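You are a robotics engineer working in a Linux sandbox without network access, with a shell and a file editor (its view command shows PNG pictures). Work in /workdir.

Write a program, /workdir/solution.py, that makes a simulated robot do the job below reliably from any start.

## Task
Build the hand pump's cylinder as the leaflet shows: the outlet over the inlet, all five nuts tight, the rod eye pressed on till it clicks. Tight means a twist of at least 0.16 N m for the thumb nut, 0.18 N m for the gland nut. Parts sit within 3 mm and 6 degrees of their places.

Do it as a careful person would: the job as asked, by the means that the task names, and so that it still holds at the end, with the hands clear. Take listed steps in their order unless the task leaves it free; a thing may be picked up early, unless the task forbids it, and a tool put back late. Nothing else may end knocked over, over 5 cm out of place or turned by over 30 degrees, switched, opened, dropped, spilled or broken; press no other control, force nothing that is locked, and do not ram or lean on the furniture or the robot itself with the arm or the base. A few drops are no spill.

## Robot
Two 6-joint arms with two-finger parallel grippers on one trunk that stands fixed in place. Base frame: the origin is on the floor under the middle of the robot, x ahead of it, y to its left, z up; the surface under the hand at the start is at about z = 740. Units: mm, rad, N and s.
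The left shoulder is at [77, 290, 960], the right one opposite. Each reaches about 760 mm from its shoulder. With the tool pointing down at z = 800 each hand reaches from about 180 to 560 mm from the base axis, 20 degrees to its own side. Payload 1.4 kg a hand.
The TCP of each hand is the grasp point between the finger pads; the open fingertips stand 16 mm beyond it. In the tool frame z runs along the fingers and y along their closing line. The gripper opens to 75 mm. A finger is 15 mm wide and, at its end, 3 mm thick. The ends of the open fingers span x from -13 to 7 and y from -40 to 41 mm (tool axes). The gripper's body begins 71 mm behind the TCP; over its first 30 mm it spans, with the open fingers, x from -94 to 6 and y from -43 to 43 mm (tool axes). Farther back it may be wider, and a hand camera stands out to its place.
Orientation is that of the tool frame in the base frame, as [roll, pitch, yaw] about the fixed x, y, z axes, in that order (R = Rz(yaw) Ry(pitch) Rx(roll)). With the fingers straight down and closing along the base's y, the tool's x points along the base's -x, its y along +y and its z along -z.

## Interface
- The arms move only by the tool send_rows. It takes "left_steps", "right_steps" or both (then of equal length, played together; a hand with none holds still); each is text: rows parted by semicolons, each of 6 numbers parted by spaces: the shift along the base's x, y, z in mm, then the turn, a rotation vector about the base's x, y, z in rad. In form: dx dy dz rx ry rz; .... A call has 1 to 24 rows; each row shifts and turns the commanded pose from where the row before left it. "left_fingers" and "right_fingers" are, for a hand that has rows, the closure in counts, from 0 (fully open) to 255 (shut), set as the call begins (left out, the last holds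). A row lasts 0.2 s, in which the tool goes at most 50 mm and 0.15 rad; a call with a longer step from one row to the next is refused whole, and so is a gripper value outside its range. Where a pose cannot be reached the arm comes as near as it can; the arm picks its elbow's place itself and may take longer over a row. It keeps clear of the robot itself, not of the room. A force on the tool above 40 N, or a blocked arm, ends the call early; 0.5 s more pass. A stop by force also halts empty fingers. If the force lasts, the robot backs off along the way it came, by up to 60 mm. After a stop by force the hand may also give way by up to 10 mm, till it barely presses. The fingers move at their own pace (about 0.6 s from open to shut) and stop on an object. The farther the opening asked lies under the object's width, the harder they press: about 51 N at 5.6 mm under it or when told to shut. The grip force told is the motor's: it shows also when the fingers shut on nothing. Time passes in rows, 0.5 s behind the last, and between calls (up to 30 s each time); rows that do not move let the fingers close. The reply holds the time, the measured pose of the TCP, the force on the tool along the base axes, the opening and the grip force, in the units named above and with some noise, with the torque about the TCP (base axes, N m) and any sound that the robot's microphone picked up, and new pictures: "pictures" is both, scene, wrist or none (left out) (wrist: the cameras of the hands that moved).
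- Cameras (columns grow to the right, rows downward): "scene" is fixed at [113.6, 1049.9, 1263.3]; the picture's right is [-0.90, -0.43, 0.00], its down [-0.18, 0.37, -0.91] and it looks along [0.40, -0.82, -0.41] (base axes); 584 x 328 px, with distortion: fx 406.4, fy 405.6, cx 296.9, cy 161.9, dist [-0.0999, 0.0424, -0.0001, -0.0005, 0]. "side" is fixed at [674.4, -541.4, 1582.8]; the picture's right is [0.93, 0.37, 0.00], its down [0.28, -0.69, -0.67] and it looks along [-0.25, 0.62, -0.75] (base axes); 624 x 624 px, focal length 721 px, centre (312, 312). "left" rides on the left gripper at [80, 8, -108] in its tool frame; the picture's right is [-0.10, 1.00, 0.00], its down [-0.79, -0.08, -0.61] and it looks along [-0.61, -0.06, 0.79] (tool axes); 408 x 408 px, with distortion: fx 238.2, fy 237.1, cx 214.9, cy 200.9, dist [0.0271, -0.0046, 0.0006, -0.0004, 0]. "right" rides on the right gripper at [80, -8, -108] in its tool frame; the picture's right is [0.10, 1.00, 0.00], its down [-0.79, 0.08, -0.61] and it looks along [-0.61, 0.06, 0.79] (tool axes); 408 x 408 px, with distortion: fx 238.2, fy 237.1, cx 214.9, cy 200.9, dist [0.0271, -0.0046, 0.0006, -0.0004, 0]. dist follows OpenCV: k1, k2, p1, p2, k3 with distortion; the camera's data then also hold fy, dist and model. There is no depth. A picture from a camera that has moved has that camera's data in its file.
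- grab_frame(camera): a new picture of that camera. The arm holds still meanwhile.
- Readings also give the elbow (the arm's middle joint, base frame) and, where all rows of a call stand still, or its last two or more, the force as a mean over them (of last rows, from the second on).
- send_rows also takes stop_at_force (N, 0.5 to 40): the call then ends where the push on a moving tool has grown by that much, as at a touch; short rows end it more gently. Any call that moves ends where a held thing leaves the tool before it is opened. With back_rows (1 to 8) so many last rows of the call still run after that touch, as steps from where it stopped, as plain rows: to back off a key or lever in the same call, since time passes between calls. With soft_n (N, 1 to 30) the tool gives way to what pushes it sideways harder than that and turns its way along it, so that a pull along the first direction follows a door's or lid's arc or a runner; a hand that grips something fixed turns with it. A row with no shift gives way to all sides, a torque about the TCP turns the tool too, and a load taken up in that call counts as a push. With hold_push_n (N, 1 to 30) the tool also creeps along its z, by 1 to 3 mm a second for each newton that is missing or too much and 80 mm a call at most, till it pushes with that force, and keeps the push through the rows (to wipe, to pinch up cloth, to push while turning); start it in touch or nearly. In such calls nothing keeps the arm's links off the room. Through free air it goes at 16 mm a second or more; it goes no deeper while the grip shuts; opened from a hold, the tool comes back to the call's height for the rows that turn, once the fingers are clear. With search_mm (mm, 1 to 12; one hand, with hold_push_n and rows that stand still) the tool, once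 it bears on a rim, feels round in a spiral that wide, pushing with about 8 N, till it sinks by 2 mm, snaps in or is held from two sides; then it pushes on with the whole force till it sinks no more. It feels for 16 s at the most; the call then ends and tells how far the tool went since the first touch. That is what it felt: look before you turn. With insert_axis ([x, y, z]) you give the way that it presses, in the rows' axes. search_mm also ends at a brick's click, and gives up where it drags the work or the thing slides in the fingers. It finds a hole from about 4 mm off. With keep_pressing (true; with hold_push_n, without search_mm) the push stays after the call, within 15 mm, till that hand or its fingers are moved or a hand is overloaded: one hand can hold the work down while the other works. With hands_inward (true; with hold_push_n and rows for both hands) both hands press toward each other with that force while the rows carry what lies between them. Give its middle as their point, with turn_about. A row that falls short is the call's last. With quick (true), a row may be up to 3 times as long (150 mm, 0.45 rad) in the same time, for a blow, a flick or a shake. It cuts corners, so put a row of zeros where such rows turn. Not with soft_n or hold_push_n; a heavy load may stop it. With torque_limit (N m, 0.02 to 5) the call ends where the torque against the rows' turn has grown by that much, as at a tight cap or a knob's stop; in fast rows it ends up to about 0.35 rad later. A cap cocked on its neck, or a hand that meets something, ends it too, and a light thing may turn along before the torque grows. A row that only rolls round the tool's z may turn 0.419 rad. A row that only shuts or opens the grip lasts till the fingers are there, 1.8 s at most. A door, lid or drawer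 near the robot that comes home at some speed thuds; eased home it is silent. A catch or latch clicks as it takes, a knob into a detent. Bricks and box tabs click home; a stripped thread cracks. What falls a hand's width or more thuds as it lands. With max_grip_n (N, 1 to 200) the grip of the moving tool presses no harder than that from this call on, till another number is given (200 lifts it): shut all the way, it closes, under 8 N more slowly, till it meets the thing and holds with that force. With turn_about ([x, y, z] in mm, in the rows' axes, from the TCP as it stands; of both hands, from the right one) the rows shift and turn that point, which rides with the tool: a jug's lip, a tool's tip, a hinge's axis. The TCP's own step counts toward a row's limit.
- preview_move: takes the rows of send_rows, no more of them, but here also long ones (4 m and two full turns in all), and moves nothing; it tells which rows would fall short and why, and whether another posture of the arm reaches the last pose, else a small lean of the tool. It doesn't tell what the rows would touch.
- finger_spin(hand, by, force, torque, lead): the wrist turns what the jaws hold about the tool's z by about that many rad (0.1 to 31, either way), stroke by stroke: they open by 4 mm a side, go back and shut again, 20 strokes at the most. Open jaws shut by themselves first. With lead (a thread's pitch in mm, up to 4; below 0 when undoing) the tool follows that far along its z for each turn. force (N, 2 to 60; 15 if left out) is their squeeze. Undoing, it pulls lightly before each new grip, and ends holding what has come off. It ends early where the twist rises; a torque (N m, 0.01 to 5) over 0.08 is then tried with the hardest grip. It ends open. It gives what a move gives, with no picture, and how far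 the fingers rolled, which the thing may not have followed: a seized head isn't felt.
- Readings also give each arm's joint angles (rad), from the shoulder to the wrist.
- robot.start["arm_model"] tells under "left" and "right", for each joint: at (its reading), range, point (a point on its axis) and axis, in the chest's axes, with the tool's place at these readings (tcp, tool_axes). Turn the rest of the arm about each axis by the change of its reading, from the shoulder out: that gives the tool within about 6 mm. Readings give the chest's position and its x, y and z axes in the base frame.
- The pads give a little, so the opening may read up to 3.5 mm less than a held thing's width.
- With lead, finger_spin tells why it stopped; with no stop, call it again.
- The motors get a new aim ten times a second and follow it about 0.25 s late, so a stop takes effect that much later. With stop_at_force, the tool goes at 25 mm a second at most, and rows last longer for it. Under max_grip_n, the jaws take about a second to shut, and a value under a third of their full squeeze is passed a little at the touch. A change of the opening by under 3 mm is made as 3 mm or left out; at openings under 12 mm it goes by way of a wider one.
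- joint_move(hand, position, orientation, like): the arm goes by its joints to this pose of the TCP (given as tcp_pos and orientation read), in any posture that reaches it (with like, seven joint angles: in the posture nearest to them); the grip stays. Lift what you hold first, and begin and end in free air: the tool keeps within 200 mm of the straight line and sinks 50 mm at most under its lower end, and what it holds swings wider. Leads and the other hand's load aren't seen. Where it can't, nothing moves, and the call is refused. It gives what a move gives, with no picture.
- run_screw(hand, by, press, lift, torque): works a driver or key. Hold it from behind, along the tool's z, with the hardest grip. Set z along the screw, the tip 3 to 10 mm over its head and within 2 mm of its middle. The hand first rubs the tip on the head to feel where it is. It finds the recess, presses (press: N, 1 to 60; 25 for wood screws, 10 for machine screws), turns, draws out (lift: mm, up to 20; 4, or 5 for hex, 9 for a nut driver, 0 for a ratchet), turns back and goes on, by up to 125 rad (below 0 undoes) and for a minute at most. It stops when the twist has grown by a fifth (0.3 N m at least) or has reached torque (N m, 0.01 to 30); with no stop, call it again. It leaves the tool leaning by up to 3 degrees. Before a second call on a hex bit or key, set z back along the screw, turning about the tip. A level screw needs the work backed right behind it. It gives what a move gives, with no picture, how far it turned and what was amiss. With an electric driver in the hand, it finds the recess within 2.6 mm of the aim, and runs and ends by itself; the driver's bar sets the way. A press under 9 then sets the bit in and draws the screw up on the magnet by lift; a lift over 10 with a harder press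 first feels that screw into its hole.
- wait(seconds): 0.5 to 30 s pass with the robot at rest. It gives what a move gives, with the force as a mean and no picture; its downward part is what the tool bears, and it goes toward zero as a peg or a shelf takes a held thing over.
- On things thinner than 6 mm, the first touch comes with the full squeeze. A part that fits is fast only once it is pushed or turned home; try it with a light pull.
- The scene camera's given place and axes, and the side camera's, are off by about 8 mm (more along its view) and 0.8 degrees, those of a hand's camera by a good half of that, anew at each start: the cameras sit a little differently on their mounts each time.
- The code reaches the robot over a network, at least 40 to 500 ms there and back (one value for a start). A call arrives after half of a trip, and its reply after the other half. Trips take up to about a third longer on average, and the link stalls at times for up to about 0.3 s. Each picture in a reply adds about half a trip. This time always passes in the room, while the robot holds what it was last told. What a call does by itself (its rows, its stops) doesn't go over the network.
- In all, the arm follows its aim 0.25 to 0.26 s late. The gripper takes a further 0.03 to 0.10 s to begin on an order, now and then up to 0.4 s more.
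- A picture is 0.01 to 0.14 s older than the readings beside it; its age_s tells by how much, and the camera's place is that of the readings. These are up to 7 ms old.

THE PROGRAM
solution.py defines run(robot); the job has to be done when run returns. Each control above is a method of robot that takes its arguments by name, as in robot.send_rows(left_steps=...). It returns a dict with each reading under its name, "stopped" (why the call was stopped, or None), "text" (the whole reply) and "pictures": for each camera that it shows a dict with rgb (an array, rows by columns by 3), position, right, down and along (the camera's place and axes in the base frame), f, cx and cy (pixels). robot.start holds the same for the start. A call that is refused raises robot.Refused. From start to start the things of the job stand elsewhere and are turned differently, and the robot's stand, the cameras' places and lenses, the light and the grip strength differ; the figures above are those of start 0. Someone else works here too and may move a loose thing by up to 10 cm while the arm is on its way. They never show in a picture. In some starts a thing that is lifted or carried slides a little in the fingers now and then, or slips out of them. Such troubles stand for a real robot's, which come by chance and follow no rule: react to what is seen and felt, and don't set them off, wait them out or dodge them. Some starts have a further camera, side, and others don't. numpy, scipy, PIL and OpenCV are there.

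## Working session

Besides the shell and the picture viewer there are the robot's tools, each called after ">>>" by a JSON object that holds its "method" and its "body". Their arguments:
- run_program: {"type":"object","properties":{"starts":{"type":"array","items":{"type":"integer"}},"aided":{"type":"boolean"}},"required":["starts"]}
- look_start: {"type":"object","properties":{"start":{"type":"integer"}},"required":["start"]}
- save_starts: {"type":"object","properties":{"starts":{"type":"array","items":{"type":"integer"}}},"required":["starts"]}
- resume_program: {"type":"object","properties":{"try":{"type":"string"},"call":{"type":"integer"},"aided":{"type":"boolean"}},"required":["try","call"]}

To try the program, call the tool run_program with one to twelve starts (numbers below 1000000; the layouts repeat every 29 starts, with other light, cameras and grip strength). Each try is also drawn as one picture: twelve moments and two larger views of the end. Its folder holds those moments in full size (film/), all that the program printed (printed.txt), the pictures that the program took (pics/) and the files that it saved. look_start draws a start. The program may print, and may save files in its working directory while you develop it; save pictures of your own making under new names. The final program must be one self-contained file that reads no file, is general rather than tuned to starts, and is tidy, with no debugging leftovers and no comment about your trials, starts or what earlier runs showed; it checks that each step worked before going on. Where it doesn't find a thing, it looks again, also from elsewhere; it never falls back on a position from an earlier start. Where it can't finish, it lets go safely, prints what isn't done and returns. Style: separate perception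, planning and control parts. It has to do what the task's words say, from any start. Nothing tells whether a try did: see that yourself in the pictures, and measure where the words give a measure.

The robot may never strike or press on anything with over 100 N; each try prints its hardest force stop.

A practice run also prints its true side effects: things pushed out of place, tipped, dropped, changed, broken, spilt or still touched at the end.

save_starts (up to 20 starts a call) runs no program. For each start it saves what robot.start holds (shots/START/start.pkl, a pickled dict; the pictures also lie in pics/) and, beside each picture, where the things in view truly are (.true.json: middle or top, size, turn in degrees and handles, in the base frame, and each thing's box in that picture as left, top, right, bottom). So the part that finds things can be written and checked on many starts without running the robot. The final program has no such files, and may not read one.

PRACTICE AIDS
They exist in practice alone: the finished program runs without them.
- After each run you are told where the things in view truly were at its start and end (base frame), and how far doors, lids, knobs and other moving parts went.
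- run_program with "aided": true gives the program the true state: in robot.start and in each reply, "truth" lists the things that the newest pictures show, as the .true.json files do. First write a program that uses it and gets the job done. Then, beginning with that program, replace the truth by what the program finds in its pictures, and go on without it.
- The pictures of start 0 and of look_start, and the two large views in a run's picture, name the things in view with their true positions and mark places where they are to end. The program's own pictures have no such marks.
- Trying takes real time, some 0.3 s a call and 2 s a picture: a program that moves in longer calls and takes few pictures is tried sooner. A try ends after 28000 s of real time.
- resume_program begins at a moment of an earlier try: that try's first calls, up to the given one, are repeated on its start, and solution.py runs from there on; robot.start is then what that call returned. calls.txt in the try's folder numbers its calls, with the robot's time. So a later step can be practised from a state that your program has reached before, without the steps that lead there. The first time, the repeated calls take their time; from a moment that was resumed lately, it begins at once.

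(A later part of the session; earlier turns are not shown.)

```bash
cd /workdir; cat src/c_estimate.py
```

```text
# ======================================================================================
# Perception: pictures, outlines laid on their edges, and the filter
# ======================================================================================

Reading = namedtuple("Reading", "joints slack width")  # slack: each joint's side of its backlash
Outline = namedtuple("Outline", "points directions")
Fit = namedtuple("Fit", "motion information pull quality count surprise")
DIRECTIONS = 12


def sample(image, pixels):
    pixels = pixels.astype(np.float32)
    return cv2.remap(image, pixels[..., 0], pixels[..., 1], cv2.INTER_LINEAR, borderMode=cv2.BORDER_REPLICATE)


class View:
    """A hand camera's picture with the readings that go with it."""

    def __init__(self, hand, picture, reading):
        self.hand, self.reading, self.rgb = hand, reading, np.asarray(picture["rgb"])
        self.focal = np.array([picture["f"], picture.get("fy", picture["f"])])
        self.centre = np.array([picture["cx"], picture["cy"]])
        self.distortion = np.array(picture.get("dist", np.zeros(5)), float)
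        self.size = np.array(self.rgb.shape[1::-1])
        self.smooth = cv2.GaussianBlur(self.rgb.astype(np.float32), (0, 0), 0.6)
        self.grain = float(np.median(self.contrast(self.smooth[:, 1:], self.smooth[:, :-1])))
        self._maps = None

    @staticmethod
    def contrast(a, b):
        return norm(a - b) / ((a + b).mean(-1) / 2 + 25)

    def strength(self, contrast):
        """From 0 for the picture's grain to 1 for a clear edge."""
        return np.clip((contrast - 1.5 * self.grain) / (0.07 + 1.5 * self.grain), 0, 1)

    def pixels(self, camera, points):
        local = (points - origin(camera)) @ axes(camera)
        depth = np.maximum(local[..., 2], 1)
        x, y = local[..., 0] / depth, local[..., 1] / depth
        r = np.minimum(x * x + y * y, 3)
        k1, k2, p1, p2, k3 = self.distortion
        gain = 1 + r * (k1 + r * (k2 + r * k3))
        bent = np.stack([x * gain + 2 * p1 * x * y + p2 * (r + 2 * x * x),
                         y * gain + p1 * (r + 2 * y * y) + 2 * p2 * x * y], -1)
        return bent * self.focal + self.centre

    def on_plane(self, camera, pixels, z):
        """Where the rays of these pixels meet the level plane at height z."""
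        matrix = np.array([[self.focal[0], 0, self.centre[0]], [0, self.focal[1], self.centre[1]], [0, 0, 1]])
        flat = cv2.undistortPoints(np.array(pixels, float).reshape(-1, 1, 2), matrix, self.distortion)[:, 0]
        rays = np.c_[flat, np.ones(len(flat))] @ axes(camera).T
        return origin(camera) + rays * ((z - camera[2, 3]) / np.minimum(rays[:, 2], -1e-3))[:, None]

    def past_hand(self, mount):
        """Which pixels the view's own hand leaves free."""
        free = np.ones(self.rgb.shape[:2], np.uint8)
        fingers = [(solid.corners + EY * self.reading.width / 2) * [1, side, 1]
                   for solid in FINGER_SOLIDS for side in (1, -1)]
        for corners in fingers + [PALM.corners]:
            cv2.fillConvexPoly(free, cv2.convexHull(self.pixels(mount, corners).astype(np.int32)), 0)
        return ndimage.binary_erosion(free, iterations=5)

    def inside(self, pixels, border=4):
        return ((pixels > border) & (pixels < self.size - 1 - border)).all(-1)

    def projected(self, camera, outline):
        """An outline's pixels, and the normals to it in the picture."""
        pixels = self.pixels(camera, outline.points)
        along = unit(self.pixels(camera, outline.points + 0.1 * outline.directions) - pixels)
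        return pixels, np.c_[along[:, 1], -along[:, 0]]

    def flow(self, camera, points, pivot):
        """How the points' pixels move with a small motion about the pivot: n x 2 x 6."""
        here = self.pixels(camera, points)
        shift = np.stack([(self.pixels(camera, points + 0.01 * e) - here) / 0.01 for e in np.eye(3)], -1)
        return np.concatenate([shift, -shift @ skew(points - pivot)], -1)

    def edge_maps(self):
        """For each direction of a normal, how well an edge with that normal passes each pixel."""
        if self._maps is None:
            image = cv2.GaussianBlur(self.smooth, (0, 0), 0.7)
            level = image.mean(2, keepdims=True) + 25
            gx, gy = (cv2.Sobel(image, -1, *order) / 6 / level for order in ((1, 0), (0, 1)))
            angles = np.arange(DIRECTIONS) * np.pi / DIRECTIONS
            slopes = np.stack([norm(gx * np.cos(a) + gy * np.sin(a)) for a in angles])
            alignment = (slopes / (slopes.max(0) + 1e-6)) ** 4
            self._maps = (255 * self.strength(slopes) * alignment).astype(np.uint8)
        return self._maps

    def edge_evidence(self, pixels, normals):
        """From 0 to 1, how well an edge with each normal passes each pixel."""
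        slot = np.round(np.arctan2(normals[..., 1], normals[..., 0]) / np.pi * DIRECTIONS).astype(int)
        at = np.clip(np.round(pixels).astype(int), 0, self.size - 1)
        return self.edge_maps()[slot % DIRECTIONS, at[..., 1], at[..., 0]] / 255

    def glint(self, pixels):
        """How clearly a small round highlight lies on one of these pixels."""
        grey = np.log(self.smooth.mean(2) + 25)
        xx, xy, yy = (ndimage.gaussian_filter(grey, 1.5, order) for order in ((0, 2), (1, 1), (2, 0)))
        return sample(-(xx + yy) / 2 - np.hypot((xx - yy) / 2, xy), pixels[None]).max()

    def nearest_edges(self, pixels, normals, reach):
        """For each pixel the offset along its normal to the likeliest edge, and that edge's strength."""
        steps = np.arange(-reach - 1, reach + 1.01, 0.5)
        grid = pixels[:, None] + normals[:, None] * steps[:, None]
        along = np.c_[-normals[:, 1], normals[:, 0]][:, None]
        profile = sum(sample(self.smooth, grid + k * along) for k in (-1, 0, 1)) / 3
        slope = norm(profile[:, 2:] - profile[:, :-2])
        contrast = self.contrast(profile[:, 2:], profile[:, :-2])[:, 1:-1]
        peak = (slope[:, 1:-1] >= slope[:, :-2]) & (slope[:, 1:-1] > slope[:, 2:])
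        merit = peak * np.minimum(contrast, 0.3) ** 0.7 * np.exp(-0.5 * (steps[2:-2] / (0.6 * reach)) ** 2)
        row, best = np.arange(len(pixels)), merit.argmax(1)
        a, b, c = (slope[row, best + k] for k in range(3))
        offset = steps[2:-2][best] + 0.25 * (a - c) / np.minimum(a - 2 * b + c, -1e-6)
        strength = self.strength(contrast[row, best]) * (merit[row, best] > 0)
        return np.where(strength > 0, offset, 0), strength


def bare_outline(view, camera, shapes, T, spacing):
    """The outline of shapes at a pose with nothing else in the way, a point every so many pixels."""
    eye = apply(inverse(T), origin(camera))
    pieces = [shape.edges(eye, max(norm(eye), 90) / view.focal[0] * spacing) for shape in shapes]
    points, directions = joined(pieces)
    source = np.repeat(np.arange(len(pieces)), [len(piece[0]) for piece in pieces])
    shown = np.ones(len(points), bool)
    for k, shape in enumerate(shapes if len(shapes) > 1 else ()):
        shown &= (source == k) | ~shape.hides(points, eye, -0.4)
    return Outline(apply(T, points[shown]), directions[shown] @ axes(T).T)


def moved(outline, pivot, motion):
    R = turn(motion[3:])
    return Outline((outline.points - pivot) @ R.T + pivot + motion[:3], outline.directions @ R.T)


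def coarse_motions(view, camera, outline, pivot, spread, count, budget=6000):
    """The best few motions of an outline on a grid that covers three sigmas of the spread."""
    every = 1 + len(outline.points) // 150
    outline = Outline(outline.points[::every], outline.directions[::every])
    pixels, normals = view.projected(camera, outline)
    values, vectors = np.linalg.eigh(spread)
    root = vectors * np.sqrt(np.maximum(values, 0))
    flow = view.flow(camera, outline.points, pivot) @ root
    across = (flow * normals[..., None]).sum(1)
    values, vectors = np.linalg.eigh(across.T @ across / len(across))
    sigma, cell = np.sqrt(np.maximum(values, 1e-9)), 0.9
    while np.prod(2 * (3.2 * sigma // cell) + 1) > 2 * budget:
        cell *= 1.1
    ticks = [np.arange(-(3.2 * s // cell), 3.2 * s // cell + 1) * cell / s for s in sigma]
    grid = np.stack(np.meshgrid(*ticks), -1).reshape(-1, 6)
    grid = grid[norm(grid) < 3.6]
    shifts = (grid @ vectors.T @ flow.reshape(-1, 6).T).reshape(len(grid), -1, 2)
    score = view.edge_evidence(pixels + shifts, normals).mean(1) - 0.008 * (grid ** 2).sum(1)
    motions = []
    while len(motions) < count and np.isfinite(score.max()):
        best = score.argmax()
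        motions.append(root @ vectors @ grid[best])
        score[norm((grid - grid[best]) * sigma) < 2.5 * cell] = -np.inf
    return motions


def refined(view, camera, outline, pivot, spread, motion):
    """Lays an outline on the nearest edges, starting from a motion; the spread is the prior."""
    prior = np.linalg.inv(spread + np.diag([1e-4] * 3 + [1e-9] * 3))
    for reach in (3.5, 2.5, 2.0, 1.5):
        here = moved(outline, pivot, motion)
        pixels, normals = view.projected(camera, here)
        offset, strength = view.nearest_edges(pixels, normals, reach)
        J = (view.flow(camera, here.points, pivot + motion[:3]) * normals[..., None]).sum(1)
        step = np.zeros(6)
        for _ in range(4):
            weight = strength / (1 + ((offset - J @ step) / (0.3 * reach)) ** 2) / 0.6 ** 2
            information, pull = J.T @ (J * weight[:, None]), J.T @ (weight * (offset + J @ motion))
            step = np.linalg.solve(information + prior, pull) - motion
        motion = motion + step
    quality = np.mean(strength * np.exp(-0.5 * ((offset - J @ step) / 0.7) ** 2))
    return Fit(motion, information, pull, quality, len(offset), motion @ prior @ motion)


def variances(shift, tilt, spin):
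    return np.diag(np.r_[shift * np.ones(3), tilt * np.ones(2), spin] ** 2)


def is_good(fit, kind):
    """Whether a fit shows its part; the clear barrel and the shiny ball have faint outlines."""
    return fit is not None and fit.surprise < 25 and fit.quality > {"barrel": 0.25, "ball": 0.3, None: 0.55}.get(kind, 0.4)


class Calibration:
    """How an arm truly stands, given what its motors read."""

    BASE, OFFSET, LOCAL, BACKLASH, SAG, MOUNT = (slice(6 * k, 6 * k + 6) for k in range(6))
    MEAN = np.r_[np.zeros(4), -0.015, np.zeros(13), -0.0031, -0.0005, -0.0003, -0.0011, -0.0022, -0.0016,
                 0, 0.0006, 0.0002, 0.0065, 0.005, 0, np.zeros(6)]
    SIGMA = np.r_[10, 8, 5, 0.004, 0.01, 0.004, 0.012, 0.012, 0.012, 0.045, 0.035, 0.035,
                  np.full(6, 0.0016), np.full(6, 0.0008), 1e-5, 0.0006, 0.0006, 0.0025, 0.002, 1e-5,
                  6, 5, 6, 0.005, 0.005, 0.005]

    def __init__(self, hand, slots, mount):
        self.hand, self.slots, self.nominal_mount = hand, slots, mount
        self.values = self.MEAN.copy()
        self.last_joints = np.zeros(6)

    def base(self):
        centre = pose(arm_base(self.hand))
        return nudged(centre, self.values[self.BASE]) @ inverse(centre)

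    def mount(self):
        return nudged(self.nominal_mount, self.values[self.MOUNT])

    def offsets(self, q, slack):
        v = self.values
        return (v[self.OFFSET] + v[self.LOCAL] + v[self.BACKLASH] * slack
                + v[self.SAG] * gravity_torque(self.hand, q))

    def tool(self, q, slack=0.0):
        """The tool's true pose at these readings."""
        return self.base() @ forward(self.hand, q + self.offsets(q, slack))

    def joints(self, T):
        """The readings at which the tool truly has this pose, with the backlash at its middle."""
        q = joints_for(self.hand, inverse(self.base()) @ T)
        return q - self.offsets(q - self.values[self.OFFSET], 0.0)

    def nearest_joints(self, T, guess):
        """The readings within the limits that bring the tool nearest to a pose, its place first."""
        low, high = np.maximum(JOINT_LOW + 0.005, [-9, -9, 0.45, -9, -9, -9]), JOINT_HIGH - 0.005
        return least_squares(lambda q: motion_between(self.tool(q), T) * [1, 1, 1, 40, 40, 40],
                             np.clip(guess, low + 1e-4, high - 1e-4), bounds=(low, high), max_nfev=20).x

    def tool_gradient(self, reading):
        """How the tool's true pose changes with the values: 6 x 36."""
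        q = reading.joints
        J = jacobian(self.hand, q + self.offsets(q, reading.slack))
        return np.hstack([lever(origin(forward(self.hand, q)) - arm_base(self.hand)), J, J, J * reading.slack,
                          J * gravity_torque(self.hand, q), np.zeros((6, 6))])


class Thing:
    """A part with its pose in the frame of its carrier: a hand's name, another thing, or None."""

    def __init__(self, kind, slots):
        self.kind, self.slots, self.shapes, self.surface = kind, slots, SHAPES[kind], SURFACE[kind]
        self.carrier, self.local = None, pose()
        self.score, self.misses = 1.0, 0  # how sure its finding was; in how many views in a row it was not there


class World:
    """A Kalman filter over both arms' errors and the poses of all things."""

    ARM_SLOTS, MOST_THINGS = 36, 20

    def __init__(self, mounts):
        self.arms = {hand: Calibration(hand, slice(i * self.ARM_SLOTS, (i + 1) * self.ARM_SLOTS), mounts[hand])
                     for i, hand in enumerate(SIDE)}
        self.things, self.readings = [], {}
        self.fixtures = []  # solids in the base frame that must not be touched
        self.table_room = np.zeros(GRID.shape[:2])  # each cell's distance from the table's edge
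        self.pegs = []  # the places of the seals' rests on the board
        self.covariance = np.zeros((2 * self.ARM_SLOTS + 6 * self.MOST_THINGS,) * 2)
        for arm in self.arms.values():
            self.forget(arm.slots, np.diag(arm.SIGMA ** 2))

    def forget(self, slots, covariance):
        self.covariance[slots, :] = self.covariance[:, slots] = 0
        self.covariance[slots, slots] = covariance

    def add(self, kind, T, shift, tilt, spin=0.0):
        used = {thing.slots.start for thing in self.things}
        start = next(s for s in range(2 * self.ARM_SLOTS, len(self.covariance), 6) if s not in used)
        self.things.append(Thing(kind, slice(start, start + 6)))
        self.place(self.things[-1], T, shift, tilt, spin)
        return self.things[-1]

    def remove(self, thing):
        self.things.remove(thing)

    def place(self, thing, T, shift, tilt, spin=0.0, carrier=None):
        """Sets a pose anew; the sigmas are along and about the carrier's axes."""
        thing.carrier, thing.local, thing.misses = carrier, T, 0
        self.forget(thing.slots, variances(shift, tilt, spin))

    def loosen(self, thing, shift, tilt=0.0, spin=0.0):
        self.covariance[thing.slots, thing.slots] += variances(shift, tilt, spin)

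    def every(self, kind):
        return [thing for thing in self.things if thing.kind == kind]

    def the(self, kind):
        return self.every(kind)[0]

    def held_by(self, hand):
        return [thing for thing in self.things if thing.carrier == hand]

    def loose(self):
        """The parts that lie about and are still to be built in."""
        return [thing for thing in self.held_by(None) if thing.kind not in ("board", "foot")]

    def missing(self):
        return [kind for kind in dict.fromkeys(PARTS) if len(self.every(kind)) < PARTS.count(kind)]

    def middle_of(self, thing):
        return apply(self.pose_of(thing), MIDDLE[thing.kind])

    def off_board(self, points):
        """How far points lie outside the board's outline; negative inside."""
        board = self.the("board").local
        return (abs(((points - origin(board)) @ axes(board))[..., :2]) - [115, 95]).max(-1)

    def room_at(self, points):
        return self.table_room[cell_of(points)]

    def rack(self):
        """Points that cover the rests of the seals on the board."""
        return np.vstack([np.zeros((0, 3))] + self.pegs)

    def shows(self, view, point):
        """Whether a point lies well within a view, with neither the hand nor a thing before it."""
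        camera, into = self.camera_of(view), inverse(self.arms[view.hand].tool(*view.reading[:2]))
        hidden = FingerPair(view.reading.width).hides(apply(into, point[None]), apply(into, origin(camera)), 10.0)[0]
        return view.inside(view.pixels(camera, point), 35) and not hidden and not self.screened(point, origin(camera))

    def screened(self, point, eye):
        """Whether something that is not at a point hides it from an eye."""
        start = point + 30 * unit(eye - point)
        for thing in self.things:
            into = inverse(self.pose_of(thing))
            if any(shape.hides(apply(into, start[None]), apply(into, eye), 4.0)[0] for shape in thing.shapes):
                return True
        return False

    def floor_under(self, points):
        return TABLE + BOARD_TOP * (self.off_board(points) < 0)

    def resting(self, kind, R, places):
        """The poses of a part, so turned, that lies on the table or the board with its middle over the places."""
        offsets = (SURFACE[kind] - MIDDLE[kind]) @ R.T
        height = (self.floor_under(places[..., None, :] + 0.9 * offsets) - offsets[:, 2]).max(-1)
        return pose(places * [1, 1, 0] + height[..., None] * EZ - R @ MIDDLE[kind], R)

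    def note(self, hand, reading):
        """Takes a new reading; what was learnt of an arm's local error fades as it moves on."""
        arm, self.readings[hand] = self.arms[hand], reading
        keep = np.exp(-0.05 - norm(reading.joints - arm.last_joints) / 0.8)
        local = np.arange(arm.slots.start, arm.slots.stop)[arm.LOCAL]
        arm.last_joints = reading.joints
        arm.values[arm.LOCAL] *= keep
        self.covariance[local, :] *= keep
        self.covariance[:, local] *= keep
        self.covariance[local, local] += (1 - keep ** 2) * arm.SIGMA[arm.LOCAL] ** 2

    def pose_of(self, body):
        """The pose of a thing, of a hand's tool, or of the base (None)."""
        if isinstance(body, Thing):
            return self.pose_of(body.carrier) @ body.local
        return pose() if body is None else self.arms[body].tool(*self.readings[body][:2])

    def camera_of(self, view):
        arm = self.arms[view.hand]
        return arm.tool(*view.reading[:2]) @ arm.mount()

    def gradient(self, body, pivot):
        """How a body moves about the pivot with the filter's state."""
        G = np.zeros((6, len(self.covariance)))
        if isinstance(body, Thing):
            G = self.gradient(body.carrier, pivot)
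            into_base = np.kron(np.eye(2), axes(self.pose_of(body.carrier)))
            G[:, body.slots] += lever(pivot - origin(self.pose_of(body))) @ into_base
        elif body is not None:
            arm = self.arms[body]
            G[:, arm.slots] = lever(pivot - origin(self.pose_of(body))) @ arm.tool_gradient(self.readings[body])
        return G

    def gradient_in_view(self, view, body, pivot):
        """The same, as the view's camera sees it."""
        arm, G = self.arms[view.hand], self.gradient(body, pivot) - self.gradient(view.hand, pivot)
        into_base = np.kron(np.eye(2), axes(self.pose_of(view.hand)))
        G[:, arm.slots][:, arm.MOUNT] -= lever(pivot - origin(self.camera_of(view))) @ into_base
        return G

    def outline(self, view, shapes, T, own=None, spacing=3.5):
        """The outline of shapes at a pose, without what the fingers or other things hide."""
        camera, tool = self.camera_of(view), self.arms[view.hand].tool(*view.reading[:2])
        points, directions = bare_outline(view, camera, shapes, T, spacing)
        shown = view.inside(view.pixels(camera, points))
        points, directions = points[shown], directions[shown]
        screens = [(thing.shapes, self.pose_of(thing), 0.8 if thing.carrier == view.hand else -0.8)
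                   for thing in self.things if thing is not own]
        screens.append(([FingerPair(view.reading.width)], tool, 0.3 if own in self.held_by(view.hand) else 1.5))
        for screen, frame, grow in screens if own != view.hand else screens[:-1]:
            into = inverse(frame)
            for shape in screen if len(points) else ():
                shown = ~shape.hides(apply(into, points), apply(into, origin(camera)), grow)
                points, directions = points[shown], directions[shown]
        return Outline(points, directions)

    def match(self, view, shapes, T, spread, own=None, tries=2):
        """The best fit of shapes near a pose, or None if too little of them is in sight."""
        camera, outline = self.camera_of(view), self.outline(view, shapes, T, own)
        if len(outline.points) < 10:
            return None
        fits = []
        for motion in coarse_motions(view, camera, outline, origin(T), spread, tries):
            if norm(motion[:3]) + 50 * norm(motion[3:]) > 3:
                there = self.outline(view, shapes, nudged(T, motion), own)
                outline = moved(there, origin(T) + motion[:3], -motion)
            if len(outline.points) >= 10:
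                fits.append(refined(view, camera, outline, origin(T), spread, motion))
        return max(fits, key=lambda fit: fit.quality - 0.006 * fit.surprise, default=None)

    def correct(self, G, information, pull):
        """The filter's update for a measurement of G times the state's error."""
        cross = self.covariance @ G.T
        gain = cross @ np.linalg.inv(np.eye(len(G)) + information @ G @ cross)
        self.covariance -= gain @ information @ cross.T
        self.covariance = (self.covariance + self.covariance.T) / 2
        change = gain @ pull
        for arm in self.arms.values():
            arm.values += change[arm.slots]
        for thing in self.things:
            thing.local = nudged(thing.local, change[thing.slots])

    def spread(self, view, body):
        """How a body in a view moves with the filter's state, and how finely any picture can place it."""
        size = np.ptp(body.surface, axis=0).max() / 2 if isinstance(body, Thing) else 200.0
        pivot = origin(self.pose_of(body))
        sight = pivot - origin(self.camera_of(view))
        pixel = norm(sight) / view.focal[0]
        blur = np.diag([(0.1 + 0.15 * pixel) ** 2] * 3 + [(0.002 + 0.3 * pixel / size) ** 2] * 3)
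        blur[:3, :3] += np.outer(sight, sight) * (0.3 * pixel / size) ** 2
        return self.gradient_in_view(view, body, pivot), blur

    def measure(self, view, body):
        """Fits a thing (or the hand's own fingers) in a view, and learns from a good fit."""
        shapes, kind = (body.shapes, body.kind) if isinstance(body, Thing) else ([FingerPair(view.reading.width)], None)
        G, blur = self.spread(view, body)
        fit = self.match(view, shapes, self.pose_of(body), G @ self.covariance @ G.T + blur, body)
        if is_good(fit, kind):
            damping = np.linalg.inv(np.eye(6) + fit.information @ blur)
            self.correct(G, damping @ fit.information, damping @ fit.pull)
        return fit

    def follow(self, view, thing, shift, tilt, spin):
        """Seeks a thing more widely; if it fits clearly better elsewhere, it has slid or been pushed there."""
        T, carrier = self.pose_of(thing), self.pose_of(thing.carrier)
        G, blur = self.spread(view, thing)
        spread, into_base = G @ self.covariance @ G.T + blur, np.kron(np.eye(2), axes(carrier))
        near = self.match(view, thing.shapes, T, spread, thing)
        if near and not (near.quality > 0.72 and near.surprise < 12):
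            wide = self.match(view, thing.shapes, T, spread + into_base @ variances(shift, tilt, spin) @ into_base.T, thing, 4)
            if is_good(wide, thing.kind) and wide.count > 0.7 * near.count and (
                    wide.quality > near.quality + 0.12 - 0.003 * near.surprise + 1.5 / wide.count):
                log("   moved", thing.kind, wide.motion, near.quality, near.surprise, wide.quality)
                thing.local = inverse(carrier) @ nudged(T, wide.motion)
                self.loosen(thing, *(np.multiply(sigma, 0.5) for sigma in (shift, tilt, spin)))

    def observe(self, view):
        """Learns from all things in a view, the large and near ones first; gives their fits."""
        self.note(view.hand, view.reading)
        if not self.held_by(view.hand):
            self.measure(view, view.hand)
        eye, fits = origin(self.camera_of(view)), {}
        distance = {thing: norm(self.middle_of(thing) - eye) for thing in self.things if thing.kind != "lump"}
        for thing in sorted(distance, key=lambda thing: distance[thing] / np.ptp(thing.surface, axis=0).max()):
            if thing.carrier == view.hand:
                swings = thing.kind == "barrel seal"  # it is held by its wall
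                self.follow(view, thing, [2.5, 0.3 + 0.3 * swings, 2.5 + 1.5 * swings], [0.01 + 0.1 * swings, 0.1], 0.01)
            elif thing.kind == "foot" and distance[thing] < 350:
                self.follow(view, thing, [3, 3, 0], 0, 0.06)
            if distance[thing] < 200 + 6 * np.ptp(thing.surface, axis=0).max():
                fit = fits[thing] = self.measure(view, thing)
                if fit and fit.count > 25:
                    thing.misses = thing.misses + 1 if fit.quality < 0.15 else 0
        return fits
```

```bash
cd /workdir; cat src/f_control.py src/g_hands.py
```

```text
# ======================================================================================
# Control: moving a soft arm whose joints stick
# ======================================================================================

STIFFNESS = np.array([80.0, 80.0, 80.0, 40.0, 10.0, 10.0])  # N m per rad between command and reading
SHAKE = np.array([0.009, 0.012, 0.014, 0.017, 0.018, 0.017])  # just enough to free each unloaded joint


def load_friction(hand, q):
    """By how much more each joint trails its command because of the weight that it bears."""
    return abs(gravity_torque(hand, q)) * [0, 0.15, 0.16, 0.2, 0.1, 0] / STIFFNESS


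def read_pose(reply, hand):
    return pose(reply[hand + "_tcp_pos"], Rotation.from_euler("xyz", reply[hand + "_orientation"]).as_matrix())


def row_lengths(hand, q, speed, spin):
    """How many rows each step of a joint path takes at so many mm and rad a row."""
    T = forward(hand, q)
    turns = turn_vector(axes(T[1:]) @ np.swapaxes(axes(T[:-1]), -1, -2))
    return np.maximum(norm(np.diff(origin(T), axis=0)) / speed, norm(turns) / spin)


def paced(hand, corners, speed, spin=0.125):
    """One set of joint angles a row along a path, easing out at its end."""
    q = np.vstack([np.linspace(a, b, 6, endpoint=False) for a, b in zip(corners, corners[1:])] + [corners[-1]])
    done = np.r_[0, np.cumsum(np.maximum(row_lengths(hand, q, speed, spin), norm(np.diff(q, axis=0)) / 0.2) + 1e-9)]
    left, step = [0.0], min(1.0, 2.5 / speed)
    while left[-1] + step < done[-1]:
        left.append(left[-1] + step)
        step = min(1.0, 2.5 * step)
    return np.stack([np.interp(done[-1] - np.array(left[::-1]), done, joint) for joint in q.T], -1)


class Arm:
    """Drives one arm. Each command leads the wanted joint angles by the friction learnt so far."""

    def __init__(self, robot, world, hand):
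        self.robot, self.world, self.hand, self.model = robot, world, hand, world.arms[hand]
        self.lead = np.array([[-6, -8, -8, -12, -13, -13], [6, 3, 5, 12, 13, 13]]) / 1000
        self.way, self.aim, self.view = np.ones(6), read_pose(robot.start, hand), None
        self.fits, self.heard = {}, ""
        self.take(robot.start)

    def take(self, reply):
        measured = read_pose(reply, self.hand)
        if "commanded pose is now the measured" in reply.get("text", ""):
            self.aim = measured
        q = joints_for(self.hand, measured)
        self.lag = np.nan_to_num(joints_for(self.hand, self.aim) - q)
        self.reply, self.width = reply, reply[self.hand + "_grip_width"]
        reading = Reading(q, np.tanh(self.lag / 0.005), self.width)
        self.world.note(self.hand, reading)
        if self.hand in (reply.get("pictures") or {}):
            self.view = View(self.hand, reply["pictures"][self.hand], reading)
            self.fits = self.world.observe(self.view)
        self.heard += "".join(line for line in reply.get("text", "").splitlines() if "heard" in line)

    def sees(self, thing):
        """Whether the last picture shows a thing; of the ball in its seat there is only the glint."""
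        if thing.kind == "ball" and isinstance(thing.carrier, Thing):
            top = apply(thing.carrier.local, square(4, 0.5) + 40 * EZ)
            return self.world.shows(self.view, top.mean(0)) and self.view.glint(
                self.view.pixels(self.world.camera_of(self.view), top)) > 0.05
        return is_good(self.fits.get(thing), thing.kind)

    def tool(self):
        return self.world.pose_of(self.hand)

    def joints(self):
        reading = self.world.readings[self.hand]
        return reading.joints + self.model.values[self.model.BACKLASH] * reading.slack

    def send(self, commands, opening=None, look=False, **options):
        """Sends joint commands, one a row; gives why the robot stopped, if it did."""
        commands = np.clip(commands, JOINT_LOW, JOINT_HIGH)
        commands[:, 2] = np.maximum(commands[:, 2], 0.3)
        poses, stride = [self.aim], 3 if options.get("quick") else 1
        for T in forward(self.hand, commands):
            step = motion_between(poses[-1], T)
            count = 1 + int(max(norm(step[:3]) / 49, norm(step[3:]) / 0.148) / stride)
            poses += list(nudged(poses[-1], np.arange(1, count + 1)[:, None] / count * step))
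        if opening is not None:
            options[self.hand + "_fingers"] = int(np.clip(round(255 * (1 - opening / 75)), 0, 255))
        for first in range(1, len(poses), 24):
            rows, aim = [], self.aim
            for T in poses[first:first + 24]:
                step = motion_between(aim, T)  # the robot keeps 0.1 mm and 0.01 degree of each step
                step = np.r_[step[:3].round(1), np.radians(np.degrees(step[3:]).round(2))]
                rows.append(" ".join(f"{value:.7f}" for value in step))
                aim = nudged(aim, step)
            pictures = "wrist" if look and first + 24 >= len(poses) else "none"
            reply = self.robot.send_rows(**{self.hand + "_steps": ";".join(rows)}, pictures=pictures, **options)
            self.aim = aim
            self.take(reply)
            stopped = reply["stopped"]
            if "out of reach" in reply["text"]:
                self.hold_here()
                stopped = "out of reach"
            if stopped:
                if look:
                    self.take(self.robot.send_rows(**{self.hand + "_steps": "0 0 0 0 0 0"}, pictures="wrist"))
                return stopped
        return None

    def hold_here(self):
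        """Makes the measured pose the commanded one."""
        self.aim = read_pose(self.reply, self.hand)
        self.take(self.robot.joint_move(hand=self.hand, position=list(origin(self.aim)),
                                        orientation=list(self.reply[self.hand + "_orientation"])))

    def led(self, path):
        """The commands for a joint path, and how far each joint has run since it last reversed."""
        way, furthest, run, commands = self.way, self.joints(), np.zeros(6), []
        for q in path:
            ahead = (q - furthest) * way
            reverses = ahead < -0.002
            run = np.where(reverses, -ahead, run + np.maximum(ahead, 0))
            way, furthest = np.where(reverses, -way, way), np.where(reverses | (ahead > 0), q, furthest)
            lead = np.where(way > 0, self.lead[1], self.lead[0]) + way * load_friction(self.hand, q)
            commands.append(q + lead - self.model.values[self.model.BACKLASH] * way)
        self.way = way
        return np.array(commands), run

    def drive(self, path, free=True, look=False, force=0.0, **options):
        """Runs along a joint path, bearing down with a force. On a free way it learns the friction."""
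        commands, run = self.led(path)
        commands -= force * jacobian(self.hand, path[-1])[2] / 1000 / STIFFNESS
        stopped = self.send(np.vstack([commands] + [commands[-1:]] * look), look=look, **options)
        side, joint = (self.way > 0).astype(int), np.arange(6)
        surprise = self.lag - self.lead[side, joint] - self.way * load_friction(self.hand, path[-1])
        if free and not stopped and abs(surprise).max() < 0.025:
            self.lead[side, joint] += 0.3 * np.clip(surprise, -0.008, 0.008) * (run > 0.012)
        return stopped

    def reachable(self, poses):
        """The joint angles for a row of poses; at a joint's limit the tool leans instead."""
        q = self.model.joints(np.asarray(poses))
        for k in np.flatnonzero(joint_room(q) < 0.005):
            q[k] = self.model.nearest_joints(poses[k], q[k - 1] if k else self.joints())
        return q

    def straight(self, T):
        motion = motion_between(self.tool(), T)
        steps = np.linspace(0, 1, 2 + int(norm(motion[:3]) / 8 + norm(motion[3:]) / 0.08))
        return self.reachable(nudged(self.tool(), steps[:, None] * motion))

    def line(self, T, speed=12.0, **options):
        return self.drive(paced(self.hand, self.straight(T), speed), **options)

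    def rise(self, height, speed=12.0, **options):
        return self.line(shifted(self.tool(), height * EZ), speed, **options)

    def poise(self, T, onward, **options):
        """Comes to a pose with each joint already running the way that the move onward needs."""
        q, ahead = self.reachable([T, onward])
        ahead = ahead - q
        way = np.where(abs(ahead) > 0.006, np.sign(ahead), [1, 1, -1, 1, 1, 1])
        run_up = way * [0.013, 0.016, 0.016, 0.02, 0.024, 0.02]
        return self.drive(q - np.array([1, 1, 0.6, 0.25, 0])[:, None] * run_up, **options)

    def set_grip(self, opening, squeeze=None, look=False):
        options = {} if squeeze is None else {"max_grip_n": squeeze}
        self.send(joints_for(self.hand, self.aim)[None], opening, look, **options)

    def look(self):
        self.send(joints_for(self.hand, self.aim)[None], look=True)

    def press(self, poses, force, shake=0.0, **options):
        """Commands poses, one a row, with a force added, and shakes the joints so that they yield."""
        q = self.reachable(poses)
        push = jacobian(self.hand, q[-1])[:3].T @ force / 1000 / STIFFNESS
        swing = (-1.0) ** np.arange(len(q))[:, None] * np.minimum(1, np.arange(len(q))[::-1] / 3)[:, None]
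        self.way = np.where(push != 0, np.sign(push), self.way)
        swing = shake * swing * (SHAKE + load_friction(self.hand, q)) * [1, 1, -1, 1, 1, 1]
        return self.send(q + push + self.lead.mean(0) + swing, **options)



# ======================================================================================
# Control: looking round, taking and putting down
# ======================================================================================

# The tour of looks over the table, for the left arm: heading, reach, height, pitch, roll and lean.
TOUR = np.array([(-0.95, 290, 975, -0.25, 0, 0), (-0.95, 330, 985, 0.3, 0, 0), (-0.95, 440, 970, 0.3, -0.2, 0),
                 (-0.65, 450, 970, 0.3, 0, 0), (-0.3, 430, 970, 0.3, 0.3, 0), (-0.55, 300, 970, -0.05, -1, 0.15),
                 (-0.35, 320, 985, 0.3, 0, 0), (-0.3, 260, 970, -0.3, 0.2, -0.25), (0, 270, 975, -0.05, 1, 0),
                 (0.25, 260, 985, 0.25, 0, 0), (0.6, 235, 985, 0.1, 0.3, 0)])
OVER_ALL, OVER_SMALL = TABLE + 205, TABLE + 62  # heights of the tool that clear parts not yet found


class Lookout:
    """Moves the arms about, one at a time, to find the parts."""

    def __init__(self, robot):
        self.world = World(MOUNTS)
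        self.planner, self.finder = Planner(self.world), Finder(self.world)
        self.arms = {hand: Arm(robot, self.world, hand) for hand in SIDE}
        self.parked, self.last_seen = set(), None

    def go(self, hand, q, **options):
        arm, lowest = self.arms[hand], self.lowest() if self.world.missing() else TABLE
        corners = self.planner.route(hand, arm.joints(), q, max(arm.width, options.get("opening") or 0), lowest)
        self.parked.discard(hand)
        stopped = arm.drive(paced(hand, corners, 38.0), **options)
        if stopped:
            raise Mishap(f"the {hand} arm was stopped on its way: {stopped}")

    def lowest(self):
        return OVER_ALL if set(LARGE) & set(self.world.missing()) else OVER_SMALL

    def park(self, hand):
        if hand not in self.parked:
            self.go(hand, self.planner.joints(hand, PARK[hand]))
            self.parked.add(hand)

    def travel(self, hand, T, **options):
        self.park(OTHER[hand])
        arm, q = self.arms[hand], self.planner.joints(hand, T)
        self.go(hand, q if joint_room(q) > 0.01 else arm.model.nearest_joints(T, np.where(np.isnan(q), arm.joints(), q)),
                **options)

    def view_from(self, hand, q):
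        self.park(OTHER[hand])
        self.go(hand, q, opening=75, look=True)
        return self.arms[hand].view

    def tour(self, scatter=0.0):
        views = []
        for hand, side in SIDE.items():
            stops = TOUR + scatter * self.planner.random.normal(0, [0.15, 25, 10, 0.15, 0.4, 0.15], TOUR.shape)
            for yaw, reach, z, pitch, roll, lean in stops * [side, 1, 1, 1, side, side]:
                ahead = about(EZ, yaw) @ EX
                T = pose(arm_base(hand) * [1, 1, 0] + reach * ahead + z * EZ, about(ahead, lean) @ tool_axes(yaw, pitch, roll))
                q = np.clip(self.planner.joints(hand, T), JOINT_LOW + 0.04, JOINT_HIGH - 0.04)
                if joint_room(q) > 0 and self.planner.clearance(hand, q, 75)[0] > 20:
                    views.append(self.view_from(hand, q))
        return views

    def views_of(self, point, count, earlier=(), hands=tuple(SIDE), lowest=None, **wishes):
        """So many views of a point from different sides; earlier ones that show it from near by count."""
        world = self.world
        views = [view for view in earlier if world.shows(view, point) and norm(origin(world.camera_of(view)) - point) < 250]
        while len(views) < count:
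            eyes = [origin(world.camera_of(view)) for view in views]
            views.append(self.view_from(*self.planner.viewpoint(point, eyes, hands, lowest or self.lowest(), **wishes)))
        return views

    def survey(self):
        """Finds the board, the table's outline, the leaflet and the parts."""
        views = [arm.view for arm in self.arms.values()]
        for scatter in (0.0, 0.5, 0.5):
            if not self.world.every("board"):
                views = views[-12:] + self.tour(scatter)
                self.finder.balance(views)
                self.finder.find_board(views)
        if not self.world.every("board"):
            raise Mishap("the parts board was not found")
        self.finder.map_table(views)
        self.identify(views)

    def identify(self, views, near=None):
        """Enters the missing parts that the views show, after a closer look at each."""
        world, finder = self.world, self.finder
        for kind in (kind for kind in LARGE if kind in world.missing()):
            for tilt in RESTS.get(kind, (0,)):
                guess = finder.guess_large(views, kind, (tilt,), near)
                log("  large", kind, tilt, guess.score, origin(guess.pose))
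                if guess.score > (0.1 if kind == "barrel" else 0.18):
                    close = self.views_of(apply(guess.pose, MIDDLE[kind]), 2, distance=260, slope=0.8)
                    thing = finder.enter(views, guess)
                    fits = finder.review(close, [thing])
                    log("    fits", [fit.quality.round(2) for fit in fits])
                    if any(is_good(fit, kind) for fit in fits):
                        break
                    world.remove(thing)
        places, close = list(finder.spots(views)), []
        while places and set(world.missing()) - set(LARGE):
            last = origin(world.camera_of(close[-1])) if close else arm_base(MAIN)
            place = places.pop(int(np.argmin(norm(np.array(places[:max(1, len(world.missing()))]) - last))))
            if not finder.explained(place):
                pair = self.views_of(place, 2, close)
                close = [view for view in close[-5:] if view not in pair] + pair
                guess = finder.guess_small(pair, place)
                log("  spot", place, [(g.kind, round(g.score, 2), g.pose is not None and int(np.degrees(tilt_of(g.pose)))) for g in finder.dbg[:3]])
                if guess.score > (0.36 if guess.kind == "ball" else 0.5):
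                    self.admit(pair, guess)

    def admit(self, views, guess):
        """Enters a small part, if need be in the stead of a less sure one of its kind."""
        world = self.world
        rivals = [thing for thing in world.loose() if thing.kind == guess.kind]
        if any(norm(world.middle_of(thing) - apply(guess.pose, MIDDLE[guess.kind])) < 12 for thing in world.things):
            return
        if guess.kind not in world.missing() and rivals and min(thing.score for thing in rivals) < guess.score - 0.1:
            world.remove(min(rivals, key=lambda thing: thing.score))
        if guess.kind in world.missing():
            self.finder.enter(views, guess)

    def search(self, near=None):
        """Looks for the missing parts: round the place where one was last, then all over the table."""
        if near is not None:
            point = near * [1, 1, 0] + (TABLE + 10) * EZ
            self.identify(self.views_of(point, 3, distance=280), point)
        if self.world.missing():
            self.identify(self.tour(1.0))

    def find_foot(self):
        """Finds the foot anew after it has moved."""
        foot = self.world.the("foot")
        for count in (2, 4):
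            views = self.views_of(origin(foot.local) + 50 * EZ, count, lowest=OVER_ALL, distance=300, slope=0.7)
            guess = self.finder.guess_large(views, "foot", near=origin(foot.local))
            log("  foot", guess.score, motion_between(foot.local, guess.pose))
            if guess.score > 0.25:
                self.world.place(foot, guess.pose, [2, 2, 0.3], 0.002, 0.05)
                if any(is_good(fit, "foot") for fit in self.finder.review(views, [foot])):
                    return
        raise Mishap("the foot is not where it was")


class Hands(Lookout):
    """Takes parts, carries them and puts them down, with either arm."""

    def lose(self, thing, why):
        """Gives up what was known of a part's place."""
        self.last_seen = self.world.middle_of(thing)
        if thing.kind == "foot":
            thing.misses = 2
        else:
            self.world.remove(thing)
        raise Mishap(f"the {thing.kind} {why}")

    def descend(self, arm, goal, start, tolerance, attempts=3, look=False, slack=0.6):
        """Comes down to goal() from so far above, and again from there until it is near enough."""
        bias = np.zeros(3)
        for attempt in range(attempts):
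            stopped = (arm.poise(shifted(goal(), bias + start * EZ), shifted(goal(), bias))
                       or arm.line(shifted(goal(), bias), 6.0, look=look))
            if stopped:
                raise Mishap(f"the {arm.hand} arm was stopped on its way down: {stopped}")
            miss = origin(arm.tool()) - origin(goal())
            log("    miss", miss)
            if max(norm(miss[:2]), abs(miss[2]) - slack) < tolerance * (1 + attempt / attempts) or attempt == attempts - 1:
                return miss
            bias -= np.clip(miss, -2, 2) / (attempt + 2)
            arm.rise(start)

    def close_on(self, thing, grasp):
        """Comes down over a part, after seeing that it is there, and shuts the fingers on it."""
        arm, world, grip = self.arms[grasp.hand], self.world, GRIPS[thing.kind]

        def goal():
            return thing.local @ inverse(grasp.hold)

        thing.local = grasp.start
        world.loosen(thing, [1.5, 1.5, 0])
        self.travel(grasp.hand, shifted(goal(), grasp.rise * EZ), opening=grasp.opening, look=True)
        fit = arm.fits.get(thing)
        log("  hover", thing.kind, fit and (fit.quality.round(2), fit.surprise.round(1), fit.count))
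        if thing.kind != "lump" and not arm.sees(thing):
            self.lose(thing, "is not where it was")
        miss = self.descend(arm, goal, 22, 1.6)
        if norm(miss) > 4:
            arm.rise(grasp.rise)
            self.lose(thing, "cannot be reached as it seemed")
        if thing.kind in SEALS and thing.local[2, 3] < world.floor_under(origin(thing.local)) + 3:
            arm.press([shifted(goal(), -0.8 * EZ)] * 5, -1.5 * EZ, 1.0)
        arm.set_grip(0, grip.squeeze)
        log("  width", arm.width)
        if not self.holds(arm, thing.kind):
            arm.set_grip(max(grasp.opening, arm.width + 6))
            arm.rise(grasp.rise)
            self.lose(thing, "was not gripped")

    @staticmethod
    def holds(arm, kind):
        width = GRIPS[kind].width
        return 8 < arm.width < 40 if kind == "lump" else max(0.8 * width - 4, 0.7) < arm.width < width + 3

    def take(self, thing, grasp):
        arm, world = self.arms[grasp.hand], self.world
        self.close_on(thing, grasp)
        hold = inverse(arm.tool()) @ thing.local
        hold = pose(origin(hold), turn_between(hold[:3, 2], unit(hold[:3, 2] * [1, 0, 1])) @ axes(hold))
        hold[1, 3] = grasp.hold[1, 3]  # the pads square and centre it
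        world.place(thing, hold, [0.8, 0.4, 0.7], [0.012, 0.012 + 0.05 * (tilt_of(thing.local) > 0.1)], 0.012, grasp.hand)
        arm.rise(HOVER, 8.0, look=True, free=False)
        fit = arm.fits.get(thing)
        log("  held", fit and (fit.quality.round(2), fit.surprise.round(1), fit.count), motion_between(hold, thing.local), arm.width)
        self.check_hold(arm, thing)

    def check_hold(self, arm, thing):
        if not self.holds(arm, thing.kind):
            self.lose(thing, "slipped out of the fingers")

    def carry(self, thing, goals):
        """Brings a held part over the best of the goals; gives that goal."""
        arm = self.arms[thing.carrier]
        goal = self.planner.placing(arm.hand, thing, goals)
        self.travel(arm.hand, shifted(goal.pose, goal.rise * EZ) @ inverse(thing.local), look=True)
        self.check_hold(arm, thing)
        return goal

    def put(self, thing, goals):
        """Sets a held part down on the table, and sees that it stays there."""
        arm, world = self.arms[thing.carrier], self.world
        goal = self.carry(thing, goals)
        arm.line(shifted(goal.pose, 2 * EZ) @ inverse(thing.local), 6.0, free=False)
        arm.press([shifted(goal.pose, z * EZ) @ inverse(thing.local) for z in (1, 0.5, 0, 0, 0, 0)], -1.0 * EZ, 1.0)
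        self.check_hold(arm, thing)
        landed = world.resting(thing.kind, axes(goal.pose), world.middle_of(thing))
        log("  put", motion_between(goal.pose, world.pose_of(thing)))
        arm.set_grip(max(arm.width, GRIPS[thing.kind].width) + 10)
        world.place(thing, landed, [1.5, 1.5, 0.2], 0.002, 0.05)
        arm.rise(goal.rise, 8.0, look=True, free=False)
        if thing.kind == "lump" or not arm.sees(thing):
            self.lose(thing, "is to be looked for where it was put")

    def move(self, thing, goals=(), nested=False):
        """Takes a part that can go to the goals at once, and says so; else brings it a move nearer to that."""
        try:
            grasp, stopover = self.planner.next_move(thing, goals)
        except Mishap:
            if nested:
                raise
            return self.work_free(thing)
        log("move", thing.kind, grasp.hand, np.array(self.planner.dbg), "from", origin(thing.local), int(np.degrees(tilt_of(thing.local))), "to", stopover and origin(stopover.pose))
        self.take(thing, grasp)
        if stopover:
            self.put(thing, [stopover])
        return stopover is None

    def work_free(self, thing):
        """For a part with no square grasp: moves a neighbour away, or takes the part anyhow."""
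        world, planner, middle = self.world, self.planner, self.world.middle_of(thing)
        for other in sorted(world.loose(), key=lambda other: norm(world.middle_of(other) - middle))[1:5]:
            if np.isfinite(planner.taking_cost(thing, [other])) and np.isfinite(planner.taking_cost(other)):
                return self.move(other, nested=True)
        if thing.kind not in LARGE and thing.kind not in SEALS:
            lump = world.add("lump", pose(), 1.0, 0.0)
            for lift in (0, 3, 6):
                lump.local = pose(middle * [1, 1, 0] + (world.floor_under(middle) + lift) * EZ)
                if np.isfinite(planner.taking_cost(lump, [thing])):
                    world.remove(thing)
                    return self.move(lump, nested=True)
            world.remove(lump)
        raise Mishap(f"the {thing.kind} cannot be reached")
```

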